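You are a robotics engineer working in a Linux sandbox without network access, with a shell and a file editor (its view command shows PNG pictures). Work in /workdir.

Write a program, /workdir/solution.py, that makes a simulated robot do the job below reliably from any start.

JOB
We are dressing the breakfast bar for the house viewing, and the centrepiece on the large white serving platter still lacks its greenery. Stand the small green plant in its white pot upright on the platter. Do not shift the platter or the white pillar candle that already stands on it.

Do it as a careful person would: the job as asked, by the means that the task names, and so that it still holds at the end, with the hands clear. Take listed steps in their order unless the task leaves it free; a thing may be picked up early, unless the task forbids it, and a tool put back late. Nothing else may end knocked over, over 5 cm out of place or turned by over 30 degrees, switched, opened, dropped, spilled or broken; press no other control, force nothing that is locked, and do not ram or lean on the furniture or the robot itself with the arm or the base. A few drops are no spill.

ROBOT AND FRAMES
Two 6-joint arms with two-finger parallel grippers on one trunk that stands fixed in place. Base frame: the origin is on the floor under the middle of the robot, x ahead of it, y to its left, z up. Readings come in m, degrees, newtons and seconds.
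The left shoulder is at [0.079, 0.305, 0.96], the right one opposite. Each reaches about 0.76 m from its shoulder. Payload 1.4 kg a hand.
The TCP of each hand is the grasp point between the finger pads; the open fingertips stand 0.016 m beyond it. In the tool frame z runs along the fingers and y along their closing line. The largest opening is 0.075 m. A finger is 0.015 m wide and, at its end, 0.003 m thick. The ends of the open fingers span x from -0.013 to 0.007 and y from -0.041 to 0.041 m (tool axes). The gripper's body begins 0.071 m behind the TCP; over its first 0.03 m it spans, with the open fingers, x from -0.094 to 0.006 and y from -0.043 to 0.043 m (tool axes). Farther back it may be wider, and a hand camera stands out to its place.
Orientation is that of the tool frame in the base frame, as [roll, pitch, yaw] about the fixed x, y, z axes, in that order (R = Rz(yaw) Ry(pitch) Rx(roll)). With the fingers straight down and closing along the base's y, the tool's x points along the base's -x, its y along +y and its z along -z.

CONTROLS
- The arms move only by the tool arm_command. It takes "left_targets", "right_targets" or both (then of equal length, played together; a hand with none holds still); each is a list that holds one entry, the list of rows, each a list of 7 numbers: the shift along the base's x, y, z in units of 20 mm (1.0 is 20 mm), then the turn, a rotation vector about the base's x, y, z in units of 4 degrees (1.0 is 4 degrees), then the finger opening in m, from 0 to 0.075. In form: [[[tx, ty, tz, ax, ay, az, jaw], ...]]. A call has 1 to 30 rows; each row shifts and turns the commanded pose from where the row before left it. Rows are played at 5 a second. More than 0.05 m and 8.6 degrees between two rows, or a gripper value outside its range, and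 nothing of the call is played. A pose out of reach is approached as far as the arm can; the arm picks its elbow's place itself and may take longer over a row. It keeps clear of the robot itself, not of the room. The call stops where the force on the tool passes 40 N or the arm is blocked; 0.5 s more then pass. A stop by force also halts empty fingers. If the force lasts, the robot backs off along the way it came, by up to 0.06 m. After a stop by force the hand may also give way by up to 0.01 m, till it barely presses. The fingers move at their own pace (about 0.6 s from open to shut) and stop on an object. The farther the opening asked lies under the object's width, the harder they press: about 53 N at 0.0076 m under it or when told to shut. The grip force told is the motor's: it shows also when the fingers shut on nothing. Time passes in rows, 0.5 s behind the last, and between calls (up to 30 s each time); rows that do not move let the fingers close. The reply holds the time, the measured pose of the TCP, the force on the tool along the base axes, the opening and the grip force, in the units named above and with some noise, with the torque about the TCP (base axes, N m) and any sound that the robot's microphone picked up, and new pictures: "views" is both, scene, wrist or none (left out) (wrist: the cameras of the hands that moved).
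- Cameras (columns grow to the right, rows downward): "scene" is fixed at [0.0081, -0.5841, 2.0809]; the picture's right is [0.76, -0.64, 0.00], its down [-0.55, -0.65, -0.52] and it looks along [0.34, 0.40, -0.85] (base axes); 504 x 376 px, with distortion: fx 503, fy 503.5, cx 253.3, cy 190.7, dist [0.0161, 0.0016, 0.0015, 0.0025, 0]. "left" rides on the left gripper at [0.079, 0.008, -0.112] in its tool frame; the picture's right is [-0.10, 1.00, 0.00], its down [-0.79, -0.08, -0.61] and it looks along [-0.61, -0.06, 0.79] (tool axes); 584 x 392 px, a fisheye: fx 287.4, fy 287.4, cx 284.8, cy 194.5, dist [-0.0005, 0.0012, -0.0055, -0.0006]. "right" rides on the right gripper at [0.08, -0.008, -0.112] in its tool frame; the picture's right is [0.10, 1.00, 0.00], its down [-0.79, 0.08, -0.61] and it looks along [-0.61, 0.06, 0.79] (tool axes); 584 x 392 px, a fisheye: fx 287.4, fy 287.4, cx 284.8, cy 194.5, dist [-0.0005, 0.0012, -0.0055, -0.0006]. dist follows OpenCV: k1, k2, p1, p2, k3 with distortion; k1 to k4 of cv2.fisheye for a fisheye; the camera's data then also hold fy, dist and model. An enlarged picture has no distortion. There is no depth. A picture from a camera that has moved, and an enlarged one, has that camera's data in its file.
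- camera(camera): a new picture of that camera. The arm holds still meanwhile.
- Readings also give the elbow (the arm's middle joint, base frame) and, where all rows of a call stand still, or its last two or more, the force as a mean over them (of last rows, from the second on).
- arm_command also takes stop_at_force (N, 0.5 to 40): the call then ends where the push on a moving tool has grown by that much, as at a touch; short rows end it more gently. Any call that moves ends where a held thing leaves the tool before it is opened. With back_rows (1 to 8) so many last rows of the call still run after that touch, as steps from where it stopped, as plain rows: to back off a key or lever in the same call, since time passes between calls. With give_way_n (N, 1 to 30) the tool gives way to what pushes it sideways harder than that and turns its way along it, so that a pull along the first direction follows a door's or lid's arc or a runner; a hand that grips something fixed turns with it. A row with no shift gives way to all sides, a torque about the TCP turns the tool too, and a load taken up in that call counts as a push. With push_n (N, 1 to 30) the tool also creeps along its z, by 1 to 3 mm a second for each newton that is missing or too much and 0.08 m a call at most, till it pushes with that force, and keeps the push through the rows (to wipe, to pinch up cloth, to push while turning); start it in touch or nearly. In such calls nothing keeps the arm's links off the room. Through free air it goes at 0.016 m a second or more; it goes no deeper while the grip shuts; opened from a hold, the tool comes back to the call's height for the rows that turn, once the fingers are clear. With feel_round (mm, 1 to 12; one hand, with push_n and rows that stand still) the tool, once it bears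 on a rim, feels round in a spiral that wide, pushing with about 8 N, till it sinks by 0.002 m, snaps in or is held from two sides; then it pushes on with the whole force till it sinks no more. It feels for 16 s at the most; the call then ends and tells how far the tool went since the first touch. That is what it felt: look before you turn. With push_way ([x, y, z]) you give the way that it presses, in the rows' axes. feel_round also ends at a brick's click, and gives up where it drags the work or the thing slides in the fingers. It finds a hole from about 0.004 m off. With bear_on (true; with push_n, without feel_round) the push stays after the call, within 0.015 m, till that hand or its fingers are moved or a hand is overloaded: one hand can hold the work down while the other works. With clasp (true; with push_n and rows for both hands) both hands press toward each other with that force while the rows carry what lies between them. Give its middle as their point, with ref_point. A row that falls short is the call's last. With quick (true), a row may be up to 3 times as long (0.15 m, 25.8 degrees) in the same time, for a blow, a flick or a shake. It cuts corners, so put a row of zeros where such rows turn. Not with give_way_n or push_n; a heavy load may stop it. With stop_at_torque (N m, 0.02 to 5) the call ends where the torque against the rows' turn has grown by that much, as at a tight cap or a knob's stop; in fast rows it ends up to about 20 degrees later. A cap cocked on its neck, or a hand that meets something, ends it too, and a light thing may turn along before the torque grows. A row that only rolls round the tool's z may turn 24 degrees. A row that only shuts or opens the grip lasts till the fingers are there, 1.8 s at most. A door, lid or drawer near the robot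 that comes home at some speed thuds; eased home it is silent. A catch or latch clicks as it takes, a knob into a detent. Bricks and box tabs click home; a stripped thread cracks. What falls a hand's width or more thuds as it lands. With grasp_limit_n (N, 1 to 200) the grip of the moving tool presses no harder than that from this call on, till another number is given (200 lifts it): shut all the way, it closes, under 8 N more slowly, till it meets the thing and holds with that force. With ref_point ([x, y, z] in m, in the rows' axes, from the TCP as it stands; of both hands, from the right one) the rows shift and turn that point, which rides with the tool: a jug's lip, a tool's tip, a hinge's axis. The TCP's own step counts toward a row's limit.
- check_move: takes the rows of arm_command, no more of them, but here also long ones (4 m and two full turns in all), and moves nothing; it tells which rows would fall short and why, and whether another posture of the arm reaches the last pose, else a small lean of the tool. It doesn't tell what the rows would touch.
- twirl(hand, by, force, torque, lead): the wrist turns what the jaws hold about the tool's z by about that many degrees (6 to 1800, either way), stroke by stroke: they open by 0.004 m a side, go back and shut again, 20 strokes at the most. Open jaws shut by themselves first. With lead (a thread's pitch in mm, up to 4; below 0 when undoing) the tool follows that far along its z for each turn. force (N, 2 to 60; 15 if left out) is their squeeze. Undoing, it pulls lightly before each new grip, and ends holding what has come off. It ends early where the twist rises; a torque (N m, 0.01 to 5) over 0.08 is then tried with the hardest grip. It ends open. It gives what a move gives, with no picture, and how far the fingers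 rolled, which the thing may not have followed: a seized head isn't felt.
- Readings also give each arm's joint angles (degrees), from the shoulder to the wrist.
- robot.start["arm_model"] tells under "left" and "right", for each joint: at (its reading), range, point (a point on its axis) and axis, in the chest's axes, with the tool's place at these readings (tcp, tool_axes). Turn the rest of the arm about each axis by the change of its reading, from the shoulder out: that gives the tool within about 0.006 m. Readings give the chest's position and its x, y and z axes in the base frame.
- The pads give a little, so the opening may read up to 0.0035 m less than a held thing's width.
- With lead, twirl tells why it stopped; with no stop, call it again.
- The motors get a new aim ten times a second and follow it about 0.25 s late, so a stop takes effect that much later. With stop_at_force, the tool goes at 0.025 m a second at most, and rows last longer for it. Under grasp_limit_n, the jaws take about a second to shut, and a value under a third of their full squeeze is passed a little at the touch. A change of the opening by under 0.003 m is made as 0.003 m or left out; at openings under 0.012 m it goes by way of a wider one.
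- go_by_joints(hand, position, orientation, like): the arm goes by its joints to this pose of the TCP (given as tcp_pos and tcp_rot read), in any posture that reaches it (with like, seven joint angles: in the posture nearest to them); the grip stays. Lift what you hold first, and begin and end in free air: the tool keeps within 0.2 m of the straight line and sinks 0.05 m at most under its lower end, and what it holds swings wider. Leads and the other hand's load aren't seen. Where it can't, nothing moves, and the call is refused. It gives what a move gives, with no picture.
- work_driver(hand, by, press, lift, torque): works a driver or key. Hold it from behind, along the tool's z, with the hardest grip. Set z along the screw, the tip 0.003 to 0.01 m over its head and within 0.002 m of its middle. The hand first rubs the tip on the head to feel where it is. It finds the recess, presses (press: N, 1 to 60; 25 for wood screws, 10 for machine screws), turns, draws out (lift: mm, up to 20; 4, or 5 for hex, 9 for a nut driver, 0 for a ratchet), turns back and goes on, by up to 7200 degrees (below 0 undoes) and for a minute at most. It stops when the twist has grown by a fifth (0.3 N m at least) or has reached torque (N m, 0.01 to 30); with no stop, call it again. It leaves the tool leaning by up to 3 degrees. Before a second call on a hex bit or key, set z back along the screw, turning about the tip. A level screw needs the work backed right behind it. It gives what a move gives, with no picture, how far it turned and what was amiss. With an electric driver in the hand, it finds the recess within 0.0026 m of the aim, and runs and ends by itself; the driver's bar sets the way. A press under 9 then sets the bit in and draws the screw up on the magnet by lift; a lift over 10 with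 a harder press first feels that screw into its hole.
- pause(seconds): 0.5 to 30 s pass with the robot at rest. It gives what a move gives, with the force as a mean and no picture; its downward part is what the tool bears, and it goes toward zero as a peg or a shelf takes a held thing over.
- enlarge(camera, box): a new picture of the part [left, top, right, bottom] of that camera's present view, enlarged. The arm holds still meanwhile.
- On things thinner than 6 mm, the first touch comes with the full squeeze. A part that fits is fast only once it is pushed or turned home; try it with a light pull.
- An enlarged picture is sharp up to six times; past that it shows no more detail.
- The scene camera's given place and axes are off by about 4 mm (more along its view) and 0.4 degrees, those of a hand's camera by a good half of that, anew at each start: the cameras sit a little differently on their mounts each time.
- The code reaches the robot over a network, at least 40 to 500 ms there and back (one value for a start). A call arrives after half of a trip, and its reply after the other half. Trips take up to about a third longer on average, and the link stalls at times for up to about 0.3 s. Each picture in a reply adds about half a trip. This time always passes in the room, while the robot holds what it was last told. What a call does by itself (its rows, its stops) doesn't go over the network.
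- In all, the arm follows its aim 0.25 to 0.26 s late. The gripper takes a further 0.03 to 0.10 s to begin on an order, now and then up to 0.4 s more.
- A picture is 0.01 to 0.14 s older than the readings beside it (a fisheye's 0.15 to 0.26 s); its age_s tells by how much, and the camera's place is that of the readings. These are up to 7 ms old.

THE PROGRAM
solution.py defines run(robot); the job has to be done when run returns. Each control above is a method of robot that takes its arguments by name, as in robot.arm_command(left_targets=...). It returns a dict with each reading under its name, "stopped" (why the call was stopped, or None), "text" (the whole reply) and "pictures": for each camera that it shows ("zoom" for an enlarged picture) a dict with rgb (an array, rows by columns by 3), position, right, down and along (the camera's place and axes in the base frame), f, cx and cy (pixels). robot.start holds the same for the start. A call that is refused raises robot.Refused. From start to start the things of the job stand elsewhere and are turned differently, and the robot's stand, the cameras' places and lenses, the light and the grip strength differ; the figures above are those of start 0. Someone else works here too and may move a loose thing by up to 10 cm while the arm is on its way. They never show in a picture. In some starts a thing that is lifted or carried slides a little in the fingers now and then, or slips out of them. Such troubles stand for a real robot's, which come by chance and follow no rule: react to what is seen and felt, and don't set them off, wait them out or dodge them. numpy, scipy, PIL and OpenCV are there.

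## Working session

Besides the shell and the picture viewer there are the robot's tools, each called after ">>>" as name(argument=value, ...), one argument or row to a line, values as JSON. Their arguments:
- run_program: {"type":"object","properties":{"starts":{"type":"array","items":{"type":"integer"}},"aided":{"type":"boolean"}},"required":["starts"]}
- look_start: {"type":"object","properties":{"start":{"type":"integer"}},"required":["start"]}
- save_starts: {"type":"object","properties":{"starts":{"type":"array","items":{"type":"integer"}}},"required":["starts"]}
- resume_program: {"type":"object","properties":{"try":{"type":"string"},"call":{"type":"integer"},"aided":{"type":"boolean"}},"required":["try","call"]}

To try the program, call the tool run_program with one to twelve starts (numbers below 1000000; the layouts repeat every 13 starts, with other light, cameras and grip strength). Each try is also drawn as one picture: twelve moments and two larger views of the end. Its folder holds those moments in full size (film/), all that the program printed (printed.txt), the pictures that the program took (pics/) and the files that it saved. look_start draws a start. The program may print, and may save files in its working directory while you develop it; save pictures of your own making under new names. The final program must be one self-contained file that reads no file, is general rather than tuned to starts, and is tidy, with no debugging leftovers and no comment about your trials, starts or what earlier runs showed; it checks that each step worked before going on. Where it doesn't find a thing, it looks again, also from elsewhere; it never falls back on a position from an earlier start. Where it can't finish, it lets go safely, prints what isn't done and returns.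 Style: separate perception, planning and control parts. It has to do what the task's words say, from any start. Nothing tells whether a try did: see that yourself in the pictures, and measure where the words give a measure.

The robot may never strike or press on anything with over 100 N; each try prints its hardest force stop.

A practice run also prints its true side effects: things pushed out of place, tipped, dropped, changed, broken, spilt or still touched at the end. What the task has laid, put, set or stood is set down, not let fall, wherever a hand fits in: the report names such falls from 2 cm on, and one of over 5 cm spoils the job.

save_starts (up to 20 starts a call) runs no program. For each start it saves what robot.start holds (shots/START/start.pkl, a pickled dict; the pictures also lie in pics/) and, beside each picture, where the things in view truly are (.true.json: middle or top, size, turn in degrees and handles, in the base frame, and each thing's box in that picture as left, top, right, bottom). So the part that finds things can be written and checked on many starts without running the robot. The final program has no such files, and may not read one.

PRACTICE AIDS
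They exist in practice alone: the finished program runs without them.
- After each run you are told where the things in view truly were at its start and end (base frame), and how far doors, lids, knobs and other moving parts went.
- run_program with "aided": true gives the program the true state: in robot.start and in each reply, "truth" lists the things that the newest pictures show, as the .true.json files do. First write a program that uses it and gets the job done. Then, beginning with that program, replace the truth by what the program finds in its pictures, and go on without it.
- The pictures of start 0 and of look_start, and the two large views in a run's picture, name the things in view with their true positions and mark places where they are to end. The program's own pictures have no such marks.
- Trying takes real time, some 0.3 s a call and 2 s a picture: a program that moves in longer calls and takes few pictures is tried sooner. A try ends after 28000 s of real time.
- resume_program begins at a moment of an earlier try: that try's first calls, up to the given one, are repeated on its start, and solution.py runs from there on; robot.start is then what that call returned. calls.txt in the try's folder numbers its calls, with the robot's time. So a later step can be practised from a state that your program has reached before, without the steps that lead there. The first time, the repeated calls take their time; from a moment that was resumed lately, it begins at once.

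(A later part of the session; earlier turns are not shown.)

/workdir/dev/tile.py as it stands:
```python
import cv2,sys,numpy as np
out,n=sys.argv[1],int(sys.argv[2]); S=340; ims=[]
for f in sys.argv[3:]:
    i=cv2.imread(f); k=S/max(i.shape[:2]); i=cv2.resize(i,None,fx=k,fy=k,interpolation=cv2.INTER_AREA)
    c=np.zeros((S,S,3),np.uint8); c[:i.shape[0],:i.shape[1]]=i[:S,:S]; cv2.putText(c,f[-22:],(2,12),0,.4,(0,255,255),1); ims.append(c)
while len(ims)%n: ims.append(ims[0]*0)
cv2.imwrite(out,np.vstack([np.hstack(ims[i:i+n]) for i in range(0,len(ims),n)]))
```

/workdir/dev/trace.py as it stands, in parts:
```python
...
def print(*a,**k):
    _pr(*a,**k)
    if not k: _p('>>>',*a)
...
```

>>> run_program(
  starts=[223,224,225,226,227,229,230,231],
  aided=true,
)

```text
start 223: the program ran to its end; ended at 800 s after 349 calls; force stops 0; side effects: none; picture: runs/050_start223/film.png
truly, at the start (base frame, m): small pot plant middle [0.42, 0.138, 0.955], turned -64.0 degrees; serving platter middle [0.52, -0.12, 0.912], turned -90.0 degrees; pillar candle middle [0.52, -0.168, 0.964], turned -90.0 degrees; tealight middle [0.61, 0.24, 0.908], turned -90.0 degrees; coaster middle [0.61, 0.36, 0.903], turned -90.0 degrees; teaspoon middle [0.665, 0.51, 0.907], turned -82.0 degrees
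truly, at the end (base frame, m): small pot plant middle [0.497, -0.093, 0.96], turned -97.0 degrees; serving platter middle [0.524, -0.13, 0.912], turned -92.0 degrees; pillar candle middle [0.522, -0.178, 0.964], turned -93.0 degrees; coaster middle [0.61, 0.36, 0.903], turned -90.0 degrees; tealight middle [0.61, 0.24, 0.908], turned -90.0 degrees; teaspoon middle [0.665, 0.51, 0.907], turned -82.0 degrees
Trying again: toppled on purpose.
Trying again: the plant is not where it was seen.
Trying again: the plant is not where it was seen.
Trying again: the plant has moved.
Trying again: stopped in row 7 (right hand): the held thing left the tool; the commanded pose is now the measured one.
Done: the plant stands on the platter.

start 224: the program ran to its end; ended at 3783 s after 1201 calls; force stops 0; side effects: pot plant tipped; picture: runs/050_start224/film.png
truly, at the start (base frame, m): small pot plant middle [0.443, 0.053, 0.955], turned -173.0 degrees; serving platter middle [0.57, -0.22, 0.912], turned -90.0 degrees; pillar candle middle [0.57, -0.268, 0.964], turned -90.0 degrees; coaster middle [0.66, 0.26, 0.903], turned -90.0 degrees; teaspoon middle [0.715, 0.41, 0.907], turned -82.0 degrees; tealight middle [0.66, 0.14, 0.908], turned -90.0 degrees
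truly, at the end (base frame, m): small pot plant middle [0.588, -0.188, 0.941], turned 6.0 degrees; serving platter middle [0.57, -0.22, 0.912], turned -90.0 degrees; pillar candle middle [0.564, -0.27, 0.964], turned -78.0 degrees
Trying again: toppled on purpose.
Trying again: the plant is not where it was seen.
Trying again: the plant is not where it was seen.
Trying again: the plant is not where it was seen.
Trying again: the plant is not where it was seen.
Trying again: the plant seems to be out of reach.
Trying again: the plant is not where it was seen.
Trying again: the plant is not where it was seen.
Trying again: the plant seems to be out of reach.
Trying again: the plant is not where it was seen.
Trying again: the plant is not where it was seen.
Trying again: the plant is not where it was seen.
Trying again: the plant is not where it was seen.
Trying again: the plant seems to be out of reach.
Trying again: the plant seems to be out of reach.
Trying again: the plant is not where it was seen.
Trying again: the plant is not where it was seen.
Trying again: the plant is not where it was seen.
Trying again: the plant is not where it was seen.
Trying again: the plant is not where it was seen.
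Trying again: the right hand did not get where it was sent.
Trying again: the plant seems to be out of reach.
Trying again: the plant seems to be out of reach.
Trying again: the plant seems to be out of reach.
Trying again: the plant seems to be out of reach.
Trying again: the plant seems to be out of reach.
Trying again: the plant is not where it was seen.
Trying again: the plant is not where it was seen.
Trying again: the plant seems to be out of reach.
Trying again: the plant seems to be out of reach.
Trying again: the plant seems to be out of reach.
Trying again: the plant is not where it was seen.
Trying again: the plant seems to be out of reach.
Trying again: the plant seems to be out of reach.
Trying again: the plant seems to be out of reach.
Trying again: the plant seems to be out of reach.
Not done: the plant does not stand on the platter, because the plant could not be brought there.

start 225: the program ran to its end; ended at 244 s after 104 calls; force stops 0; side effects: none; picture: runs/050_start225/film.png
truly, at the start (base frame, m): small pot plant middle [0.488, 0.301, 0.955], turned -138.0 degrees; serving platter middle [0.57, -0.07, 0.912], turned -90.0 degrees; pillar candle middle [0.57, -0.118, 0.964], turned -90.0 degrees; coaster middle [0.66, 0.41, 0.903], turned -90.0 degrees; bar cupboard left door middle [0.388, 0.744, 0.492], turned to 0.0 degrees (shut 0.0, open 92.0)
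truly, at the end (base frame, m): small pot plant middle [0.521, -0.048, 0.96], turned -90.0 degrees; serving platter middle [0.57, -0.07, 0.912], turned -90.0 degrees; pillar candle middle [0.593, -0.115, 0.964], turned -112.0 degrees
truly, parts that move: bar cupboard left door turns from 0 (shut) to 92 (open) degrees: 0 at the start, 0 to 0 on the way, 0 at the end
Trying again: the plant is not where it was seen.
Trying again: toppled on purpose.
Done: the plant stands on the platter.

start 226: the program ran to its end; ended at 187 s after 89 calls; force stops 0; side effects: none; picture: runs/050_start226/film.png
truly, at the start (base frame, m): small pot plant middle [0.479, 0.115, 0.955], turned 0.0 degrees; serving platter middle [0.57, -0.17, 0.912], turned -90.0 degrees; pillar candle middle [0.57, -0.218, 0.964], turned -90.0 degrees; coaster middle [0.66, 0.31, 0.903], turned -90.0 degrees; tealight middle [0.66, 0.19, 0.908], turned -90.0 degrees; teaspoon middle [0.715, 0.46, 0.907], turned -82.0 degrees; bar cupboard right door middle [0.388, 0.194, 0.492], turned to 0.0 degrees (shut 0.0, open 92.0)
truly, at the end (base frame, m): small pot plant middle [0.527, -0.136, 0.96], turned -121.0 degrees; serving platter middle [0.57, -0.17, 0.912], turned -90.0 degrees; pillar candle middle [0.569, -0.221, 0.964], turned -91.0 degrees
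truly, parts that move: bar cupboard right door turns from 0 (shut) to 92 (open) degrees: 0 at the start, 0 to 0 on the way, 0 at the end
Trying again: toppled on purpose.
Done: the plant stands on the platter.

start 227: the program ran to its end; ended at 3607 s after 1263 calls; force stops 0; side effects: pot plant tipped; picture: runs/050_start227/film.png
truly, at the start (base frame, m): small pot plant middle [0.548, 0.048, 0.955], turned 170.0 degrees; serving platter middle [0.52, -0.22, 0.912], turned -90.0 degrees; pillar candle middle [0.52, -0.268, 0.964], turned -90.0 degrees; coaster middle [0.61, 0.26, 0.903], turned -90.0 degrees; tealight middle [0.61, 0.14, 0.908], turned -90.0 degrees; teaspoon middle [0.665, 0.41, 0.907], turned -82.0 degrees
truly, at the end (base frame, m): small pot plant middle [0.51, -0.187, 0.942], turned 25.0 degrees; serving platter middle [0.52, -0.22, 0.912], turned -90.0 degrees; pillar candle middle [0.52, -0.27, 0.964], turned -89.0 degrees; coaster middle [0.61, 0.26, 0.903], turned -90.0 degrees; teaspoon middle [0.665, 0.41, 0.907], turned -82.0 degrees
Trying again: the plant is not where it was seen.
Trying again: toppled on purpose.
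Trying again: the plant is not where it was seen.
Trying again: the plant seems to be out of reach.
Trying again: the plant is not where it was seen.
Trying again: the plant seems to be out of reach.
Trying again: the plant is not where it was seen.
Trying again: the plant is not seen standing on the platter.
Trying again: the plant seems to be out of reach.
Trying again: the plant is not where it was seen.
Trying again: the plant seems to be out of reach.
Trying again: the plant is not where it was seen.
Trying again: the plant seems to be out of reach.
Trying again: the plant seems to be out of reach.
Trying again: the plant is not where it was seen.
Trying again: the plant seems to be out of reach.
Trying again: the plant is not where it was seen.
Trying again: the plant is not where it was seen.
Trying again: the plant is not where it was seen.
Trying again: the plant is not where it was seen.
Trying again: the plant seems to be out of reach.
Trying again: the plant is not where it was seen.
Trying again: the plant is not where it was seen.
Trying again: the plant seems to be out of reach.
Trying again: the plant is not where it was seen.
Trying again: the plant is not where it was seen.
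Trying again: the plant is not where it was seen.
Trying again: the plant is not where it was seen.
Trying again: the plant seems to be out of reach.
Trying again: the plant is not where it was seen.
Trying again: the plant is not where it was seen.
Trying again: the plant seems to be out of reach.
Trying again: the plant is not where it was seen.
Trying again: the plant is not where it was seen.
Trying again: the plant seems to be out of reach.
Trying again: the plant seems to be out of reach.
Not done: the plant does not stand on the platter, because the plant could not be brought there.

start 229: the program ran to its end; ended at 273 s after 124 calls; force stops 0; side effects: none; picture: runs/050_start229/film.png
truly, at the start (base frame, m): small pot plant middle [0.481, 0.025, 0.955], turned -147.0 degrees; serving platter middle [0.57, -0.22, 0.912], turned -90.0 degrees; pillar candle middle [0.57, -0.268, 0.964], turned -90.0 degrees; coaster middle [0.66, 0.26, 0.903], turned -90.0 degrees; teaspoon middle [0.715, 0.41, 0.907], turned -82.0 degrees; tealight middle [0.66, 0.14, 0.908], turned -90.0 degrees
truly, at the end (base frame, m): small pot plant middle [0.523, -0.171, 0.96], turned 170.0 degrees; serving platter middle [0.57, -0.22, 0.912], turned -90.0 degrees; pillar candle middle [0.57, -0.269, 0.964], turned -90.0 degrees
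Trying again: toppled on purpose.
Done: the plant stands on the platter.

start 230: the program ran to its end; ended at 599 s after 231 calls; force stops 0; side effects: none; picture: runs/050_start230/film.png
truly, at the start (base frame, m): small pot plant middle [0.472, 0.019, 0.955], turned -92.0 degrees; serving platter middle [0.57, -0.27, 0.912], turned -90.0 degrees; pillar candle middle [0.57, -0.318, 0.964], turned -90.0 degrees; coaster middle [0.66, 0.21, 0.903], turned -90.0 degrees; teaspoon middle [0.715, 0.36, 0.907], turned -82.0 degrees; bar cupboard left door middle [0.388, 0.544, 0.492], turned to 0.0 degrees (shut 0.0, open 92.0)
truly, at the end (base frame, m): small pot plant middle [0.523, -0.239, 0.96], turned -118.0 degrees; serving platter middle [0.57, -0.27, 0.912], turned -90.0 degrees; pillar candle middle [0.571, -0.319, 0.964], turned -91.0 degrees
truly, parts that move: bar cupboard left door turns from 0 (shut) to 92 (open) degrees: 0 at the start, 0 to 0 on the way, 0 at the end
Trying again: toppled on purpose.
Trying again: the plant is not where it was seen.
Trying again: the plant seems to be out of reach.
Trying again: the plant seems to be out of reach.
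Trying again: the plant is not where it was seen.
Done: the plant stands on the platter.

start 231: the program ran to its end; ended at 3652 s after 1245 calls; force stops 0; side effects: pot plant tipped; pot plant was dropped, not set down; small pot plant was let fall 4 cm into its place; picture: runs/050_start231/film.png
truly, at the start (base frame, m): small pot plant middle [0.433, 0.135, 0.955], turned 95.0 degrees; serving platter middle [0.57, -0.12, 0.912], turned -90.0 degrees; pillar candle middle [0.57, -0.168, 0.964], turned -90.0 degrees; coaster middle [0.66, 0.36, 0.903], turned -90.0 degrees; tealight middle [0.66, 0.24, 0.908], turned -90.0 degrees; bar cupboard right door middle [0.388, 0.244, 0.492], turned to 0.0 degrees (shut 0.0, open 92.0); teaspoon middle [0.715, 0.51, 0.907], turned -82.0 degrees
truly, at the end (base frame, m): small pot plant middle [0.599, -0.081, 0.936], turned 20.0 degrees; serving platter middle [0.57, -0.12, 0.912], turned -90.0 degrees; pillar candle middle [0.57, -0.168, 0.964], turned -90.0 degrees
truly, parts that move: bar cupboard right door turns from 0 (shut) to 92 (open) degrees: 0 at the start, 0 to 0 on the way, 0 at the end
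Trying again: the plant is not where it was seen.
Trying again: toppled on purpose.
Trying again: the plant is not where it was seen.
Trying again: the plant is not where it was seen.
Trying again: the plant is not where it was seen.
Trying again: the plant is not where it was seen.
Trying again: the plant is not where it was seen.
Trying again: the plant is not where it was seen.
Trying again: the plant seems to be out of reach.
Trying again: the plant is not where it was seen.
Trying again: the plant is not where it was seen.
Trying again: the plant seems to be out of reach.
Trying again: the plant has moved.
Trying again: the plant is not where it was seen.
Trying again: the plant is not where it was seen.
Trying again: the plant seems to be out of reach.
Trying again: the plant seems to be out of reach.
Trying again: the plant is not where it was seen.
Trying again: the plant is not where it was seen.
Trying again: the plant is not where it was seen.
Trying again: the plant is not where it was seen.
Trying again: the plant is not where it was seen.
Trying again: the plant is not where it was seen.
Trying again: the plant seems to be out of reach.
Trying again: the plant is not where it was seen.
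Trying again: the plant has moved.
Trying again: the plant is not where it was seen.
Trying again: the plant is not where it was seen.
Trying again: the plant is not where it was seen.
Trying again: the plant has moved.
Trying again: the plant seems to be out of reach.
Trying again: the plant has moved.
Trying again: the left hand did not get where it was sent.
Trying again: the plant is not where it was seen.
Trying again: the plant is not where it was seen.
Trying again: the plant is not where it was seen.
Not done: the plant does not stand on the platter, because the plant could not be brought there.
```

```bash
cd /workdir; f() { sed -n '/toppled on/,$p' runs/050_start$1/trace.txt | grep -E "sight_plant|pick|rake|MOVED|FAIL|release" | uniq | cut -c1-135 | head -$2; }; for s in 224 227 231; do echo == $s; f $s 16; done; echo == 225; f 225 14; echo == 184; sed -n '/ 40  71s release/,$p' runs/040_start184/trace.txt | cut -c1-130 | head -12
```

```text
== 224
 34  68s release  | true 552 -182 z9 yaw 155 tilt 5 lag 19.9 F [0. 2. 4.]
 40  89s MOVED candle [ 0. -1.  0.]
 41  89s sight_plant 0.21 0.75 n32 (577 -197) tilt 78/-89 | true 594 -188 z-13 yaw 9 tilt 78
 58 150s sight_plant 0.44 0.90 n32 (579 -193) tilt 73/-94 | true 594 -188 z-13 yaw 9 tilt 78
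 58 150s pick r lean 43 h 36 s 4 hd 57 roll -19 slack 18 cost 8.9 (579 -193) tilt 73/-94
 58 150s pick r lean 34 h 44 s 4 hd 33 roll -30 slack 34 cost 13.4 (579 -193) tilt 73/-94
 58 150s rake None(579 -193) tilt 73/-94
 58 150s pick r lean 43 h 36 s 4 hd 57 roll -19 slack 18 cost 8.9 (579 -193) tilt 73/-94
 65 174s sight_plant 0.25 0.35 n5 (613 -179) tilt 73/-64 | true 594 -188 z-13 yaw 9 tilt 78
 69 189s sight_plant 0.05 0.61 n32 (623 -208) tilt 74/148 | true 594 -188 z-13 yaw 9 tilt 78
 86 249s sight_plant 0.36 0.90 n32 (578 -195) tilt 73/-93 | true 594 -188 z-13 yaw 9 tilt 78
 86 249s pick r lean 37 h 42 s 4 hd 50 roll -21 slack 17 cost 11.6 (578 -195) tilt 73/-93
 93 273s sight_plant 0.23 0.38 n5 (580 -193) tilt 75/-87 | true 594 -188 z-13 yaw 9 tilt 78
 97 287s sight_plant 0.06 0.59 n32 (623 -208) tilt 74/149 | true 594 -188 z-13 yaw 9 tilt 78
114 346s sight_plant 0.20 0.84 n32 (582 -196) tilt 73/-82 | true 594 -188 z-13 yaw 9 tilt 78
123 375s sight_plant 0.01 0.52 n32 (634 -202) tilt 161/11 | true 594 -188 z-13 yaw 9 tilt 78
== 227
 50 103s release  | true 499 -181 z15 yaw 46 tilt 11 lag 31.4 F [-5. -1.  9.]
 53 111s FAIL aim [464.8 -19.3 943.6] q [ 54.   68.6  35.   86.5 153.6 -42.9] got [479.3 -29.4 981.7] q [ 52.3  67.2  32.5  88.3 159.  
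 57 125s MOVED candle [ 0. -1.  0.]
 58 125s sight_plant 0.29 0.66 n32 (498 -196) tilt 78/-73 | true 510 -186 z-13 yaw 26 tilt 78
 63 135s sight_plant 0.35 0.87 n32 (501 -196) tilt 75/-74 | true 510 -186 z-13 yaw 26 tilt 78
 63 135s pick r lean 40 h 38 s 4 hd 80 roll -15 slack 18 cost 8.6 (501 -196) tilt 75/-74
 63 135s pick r lean 40 h 38 s 4 hd 80 roll -15 slack 18 cost 14.6 (501 -196) tilt 75/-74
 63 135s rake None(501 -196) tilt 75/-74
 63 135s pick r lean 40 h 38 s 4 hd 80 roll -15 slack 18 cost 8.6 (501 -196) tilt 75/-74
 70 158s sight_plant 0.23 0.69 n5 (500 -191) tilt 78/-75 | true 510 -186 z-13 yaw 26 tilt 78
 74 172s sight_plant 0.05 0.58 n32 (532 -228) tilt 73/160 | true 510 -186 z-13 yaw 26 tilt 78
 79 182s sight_plant 0.22 0.56 n32 (524 -275) tilt 158/132 | true 510 -186 z-13 yaw 26 tilt 78
 93 229s sight_plant 0.24 0.66 n32 (515 -296) tilt 170/61 | true 510 -186 z-13 yaw 26 tilt 78
 97 236s sight_plant 0.13 0.48 n32 (557 -218) tilt 79/-149 | true 510 -186 z-13 yaw 26 tilt 78
103 257s sight_plant 0.19 0.66 n32 (501 -193) tilt 78/-75 | true 510 -186 z-13 yaw 26 tilt 78
107 264s sight_plant 0.15 0.81 n32 (557 -241) tilt 72/-163 | true 510 -186 z-13 yaw 26 tilt 78
== 231
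 48  97s release  | true 553 -85 z12 yaw 72 tilt 6 lag 12.3 F [-0.  0.  3.]
 65 153s sight_plant 0.50 0.88 n32 (603 -85) tilt 73/-49 | true 599 -81 z-19 yaw 20 tilt 72
 65 153s pick r lean 34 h 39 s 4 hd 77 roll -23 slack 2 cost 26.9 (603 -85) tilt 73/-49
 65 153s pick l lean -150 h 30 s 0 hd -39 roll 8 slack 9 cost 31.4 (603 -85) tilt 73/-49
 65 153s rake None(603 -85) tilt 73/-49
 65 153s pick r lean 34 h 39 s 4 hd 77 roll -23 slack 2 cost 26.9 (603 -85) tilt 73/-49
 70 166s sight_plant 0.31 0.39 n5 (630 -73) tilt 73/-59 | true 599 -81 z-19 yaw 20 tilt 72
 84 215s sight_plant 0.38 0.89 n32 (591 -90) tilt 73/-49 | true 599 -81 z-19 yaw 20 tilt 72
 84 215s pick r lean 34 h 45 s 4 hd 78 roll -26 slack 10 cost 30.3 (591 -90) tilt 73/-49
 89 229s sight_plant 0.24 0.28 n5 (611 -60) tilt 74/-32 | true 599 -81 z-19 yaw 20 tilt 72
103 278s sight_plant 0.21 0.82 n32 (602 -85) tilt 73/-48 | true 599 -81 z-19 yaw 20 tilt 72
122 334s sight_plant 0.14 0.69 n32 (602 -87) tilt 74/-48 | true 599 -81 z-19 yaw 20 tilt 72
122 334s pick r lean 34 h 39 s 4 hd 79 roll -23 slack 3 cost 30.5 (602 -85) tilt 73/-48
127 346s sight_plant 0.32 0.37 n5 (628 -70) tilt 76/-50 | true 599 -81 z-19 yaw 20 tilt 72
141 394s sight_plant 0.21 0.64 n32 (668 -146) tilt 88/154 | true 599 -81 z-19 yaw 20 tilt 72
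160 449s sight_plant 0.12 0.55 n32 (605 -83) tilt 72/-21 | true 599 -81 z-19 yaw 20 tilt 72
== 225
 43  92s release  | true 544 -31 z6 yaw -172 tilt 9 lag 18.9 F [3. 1. 3.]
 51 116s sight_plant 0.37 1.00 n32 (525 -53) tilt 67/-120 | true 524 -52 z-16 yaw -168 tilt 66
 51 116s pick r lean 43 h 36 s 4 hd 14 roll -30 slack 27 cost 11.6 (525 -53) tilt 67/-120
 51 116s pick r lean 37 h 43 s 4 hd -1 roll -40 slack 41 cost 14.8 (525 -53) tilt 67/-120
 51 116s rake l pitch 10 hook [507.7 -78.4 992.7] pull [-64.9  54.9   0. ](525 -53) tilt 67/-120
 60 159s sight_plant 0.62 1.00 n32 (526 -52) tilt 67/-120 | true 525 -51 z-16 yaw -168 tilt 66
 60 159s pick r lean 40 h 40 s 4 hd 10 roll -30 slack 24 cost 11.2 (526 -52) tilt 67/-120
 65 173s sight_plant 0.43 0.79 n5 (525 -49) tilt 66/-118 | true 525 -51 z-16 yaw -168 tilt 66
 65 173s pick r lean 37 h 42 s 4 hd 3 roll -33 slack 22 cost 10.8 (525 -49) tilt 66/-118
 76 195s MOVED candle [12. -1.  1.]
 79 199s MOVED candle [15. -1.  3.]
 82 202s MOVED candle [-3.  2. -2.]
 85 205s MOVED candle [-2.  2. -1.]
 86 205s MOVED candle [0. 1. 0.]
== 184
 40  71s release  | true 520 -66 z8 yaw -61 tilt 7 lag -0.8 F [0. 0. 0.]
 41  73s set_jaw gap 61.2
 43  77s set_jaw gap 75.0
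 47  91s sight_platter 0.68 0.89 [ 524.7 -114.8]
 47  91s learn [-0.5  0.   0.6  1.   0.5 -1.4] [ 3.1 -1.6]
 49  91s sight_crown [23.  29.9  7.6] w0.59 h0.53 | true 551 -78 z-15 yaw -88 tilt 72
 53 101s sight_plant 0.29 0.41 n32 (617 -51) tilt 6/-149 | true 551 -78 z-15 yaw -88 tilt 72
 56 115s sight_platter 0.45 0.82 [ 524.6 -114.8]
 56 115s learn [ 0.  -0.5 -0.3 -0.9  0.5 -0.4] [-0.4 -0.1]
 58 115s sight_plant 0.63 0.81 n32 (553 -68) tilt 72/1 | true 551 -78 z-15 yaw -88 tilt 72
 58 115s pick r lean -160 h 40 s -0 hd 1 roll -0 slack 35 cost 28.5 (553 -68) tilt 72/1
 58 115s pick r lean -160 h 40 s -0 hd 1 roll -0 slack 35 cost 28.5 (553 -68) tilt 72/1
```

```bash
cd /workdir; sed -n 38,48p runs/040_start184/calls.txt | tr '\n' ';'; sed -n '/ 28 /,/ 40  71s release/p' runs/040_start184/trace.txt | grep -E "put|crown|update" | tail -7 | cut -c1-150; cat > solution.py <<'EOF'
def run(robot):
    for c in ('left','right','scene'):
        r=robot.camera(camera=c)
    t=[t for t in r['truth'] if t['name'].startswith('small pot')][0]
    print([round(x*1000) for x in t['centre']],t['yaw'],t['tilt'],r['left_tcp_pos'],r['right_tcp_pos'])
EOF
```

```text
38 69.7 s arm_command;39 71.1 s arm_command;40 71.2 s camera;41 72.8 s arm_command;42 75.7 s arm_command;43 77.3 s arm_command;44 80.5 s arm_command;45 87.4 s arm_command;46 90.6 s arm_command;47 90.7 s camera;48 90.9 s camera; 34  64s update gap 54.1 dz 1.2 tilt 18
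 34  64s put [lean 36 h 39 s 5] room 19 estz 37 l lean 45 h 52 s -1 hd 20 roll 0 slack 4 cost 9.0 (511 -63) tilt 0/0
 37  67s sight_crown [-6.1 -9.8  1.6] w0.84 h0.73 | true 520 -68 z35 yaw -61 tilt 7
 37  67s update gap 54.1 dz 0.8 tilt 10
 37  67s put [lean 35 h 38 s 5] room 22 estz 41 l lean 44 h 51 s -1 hd 20 roll 0 slack 5 cost 8.9 (511 -63) tilt 0/0
 40  71s sight_crown [-5.5 -9.6  1.2] w0.84 h0.73 | true 520 -66 z8 yaw -61 tilt 7
 40  71s update gap 54.1 dz 0.8 tilt 9
```

>>> resume_program(
  try="040_start184",
  call=41,
  aided=true,
)

```text
start 184: the program crashed; ended at 73 s after 3 calls; force stops 0; side effects: pot plant is still touched; picture: runs/051_start184/film.png
truly, at the start (base frame, m): small pot plant middle [0.42, 0.138, 0.955], turned -64.0 degrees; serving platter middle [0.52, -0.12, 0.912], turned -90.0 degrees; pillar candle middle [0.52, -0.168, 0.964], turned -90.0 degrees; tealight middle [0.61, 0.24, 0.908], turned -90.0 degrees; coaster middle [0.61, 0.36, 0.903], turned -90.0 degrees; teaspoon middle [0.665, 0.51, 0.907], turned -82.0 degrees
truly, at the end (base frame, m): small pot plant middle [0.519, -0.073, 0.961], turned -60.0 degrees; serving platter middle [0.52, -0.12, 0.912], turned -90.0 degrees; pillar candle middle [0.52, -0.168, 0.964], turned -90.0 degrees; tealight middle [0.61, 0.24, 0.908], turned -90.0 degrees; stone candle holder middle [0.734, -0.322, 0.962], turned -68.0 degrees; squat vase middle [0.818, -0.24, 0.988], turned -90.0 degrees; tall vase middle [0.808, -0.381, 1.013], turned -90.0 degrees; coaster middle [0.61, 0.36, 0.903], turned -90.0 degrees
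Traceback (most recent call last):
  File "solution.py", line 5, in run
    print([round(x*1000) for x in t['centre']],t['yaw'],t['tilt'],r['left_tcp_pos'],r['right_tcp_pos'])
                                                                  ~^^^^^^^^^^^^^^^^
KeyError: 'left_tcp_pos'
```

>>> resume_program(
  try="040_start184",
  call=42,
  aided=true,
)

```text
start 184: the program crashed; ended at 76 s after 3 calls; force stops 0; side effects: pot plant tipped; picture: runs/052_start184/film.png
truly, at the start (base frame, m): small pot plant middle [0.42, 0.138, 0.955], turned -64.0 degrees; serving platter middle [0.52, -0.12, 0.912], turned -90.0 degrees; pillar candle middle [0.52, -0.168, 0.964], turned -90.0 degrees; tealight middle [0.61, 0.24, 0.908], turned -90.0 degrees; coaster middle [0.61, 0.36, 0.903], turned -90.0 degrees; teaspoon middle [0.665, 0.51, 0.907], turned -82.0 degrees
truly, at the end (base frame, m): small pot plant middle [0.518, -0.079, 0.963], turned -75.0 degrees; serving platter middle [0.52, -0.12, 0.912], turned -90.0 degrees; pillar candle middle [0.52, -0.168, 0.964], turned -90.0 degrees; tealight middle [0.61, 0.24, 0.908], turned -90.0 degrees; stone candle holder middle [0.734, -0.322, 0.962], turned -68.0 degrees; squat vase middle [0.818, -0.24, 0.988], turned -90.0 degrees; tall vase middle [0.808, -0.381, 1.013], turned -90.0 degrees
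Traceback (most recent call last):
  File "solution.py", line 5, in run
    print([round(x*1000) for x in t['centre']],t['yaw'],t['tilt'],r['left_tcp_pos'],r['right_tcp_pos'])
                                                                  ~^^^^^^^^^^^^^^^^
KeyError: 'left_tcp_pos'
```

>>> resume_program(
  try="040_start184",
  call=43,
  aided=true,
)

```text
start 184: the program crashed; ended at 78 s after 3 calls; force stops 0; side effects: pot plant tipped; picture: runs/053_start184/film.png
truly, at the start (base frame, m): small pot plant middle [0.42, 0.138, 0.955], turned -64.0 degrees; serving platter middle [0.52, -0.12, 0.912], turned -90.0 degrees; pillar candle middle [0.52, -0.168, 0.964], turned -90.0 degrees; tealight middle [0.61, 0.24, 0.908], turned -90.0 degrees; coaster middle [0.61, 0.36, 0.903], turned -90.0 degrees; teaspoon middle [0.665, 0.51, 0.907], turned -82.0 degrees
truly, at the end (base frame, m): small pot plant middle [0.551, -0.078, 0.94], turned -88.0 degrees; serving platter middle [0.52, -0.12, 0.912], turned -90.0 degrees; pillar candle middle [0.52, -0.168, 0.964], turned -90.0 degrees; tealight middle [0.61, 0.24, 0.908], turned -90.0 degrees; stone candle holder middle [0.734, -0.322, 0.962], turned -68.0 degrees; squat vase middle [0.818, -0.24, 0.988], turned -90.0 degrees; tall vase middle [0.808, -0.381, 1.013], turned -90.0 degrees
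Traceback (most recent call last):
  File "solution.py", line 5, in run
    print([round(x*1000) for x in t['centre']],t['yaw'],t['tilt'],r['left_tcp_pos'],r['right_tcp_pos'])
                                                                  ~^^^^^^^^^^^^^^^^
KeyError: 'left_tcp_pos'
```

```bash
cd /workdir; python3 dev/tile.py dev/t.png 3 $(ls runs/051_start184/pics/*left.png | tail -1) $(ls runs/052_start184/pics/*left.png | tail -1) $(ls runs/053_start184/pics/*left.png | tail -1); python3 - <<'EOF'
import cv2,numpy as np,glob
ims=[]
for r in ('051','052','053'):
    l=cv2.imread(sorted(glob.glob(f'/workdir/runs/{r}_start184/pics/*left.png'))[-1])[40:340,130:430]
    f=cv2.imread(f'/workdir/runs/{r}_start184/film.png'); h=f.shape[0]
    ims.append(np.vstack([cv2.resize(l,(400,400)),cv2.resize(f[h-400:,52:588][80:380,100:400],(400,400))]))
cv2.imwrite('/workdir/dev/t.png',np.hstack(ims))
EOF
```

```text
(no output)
```

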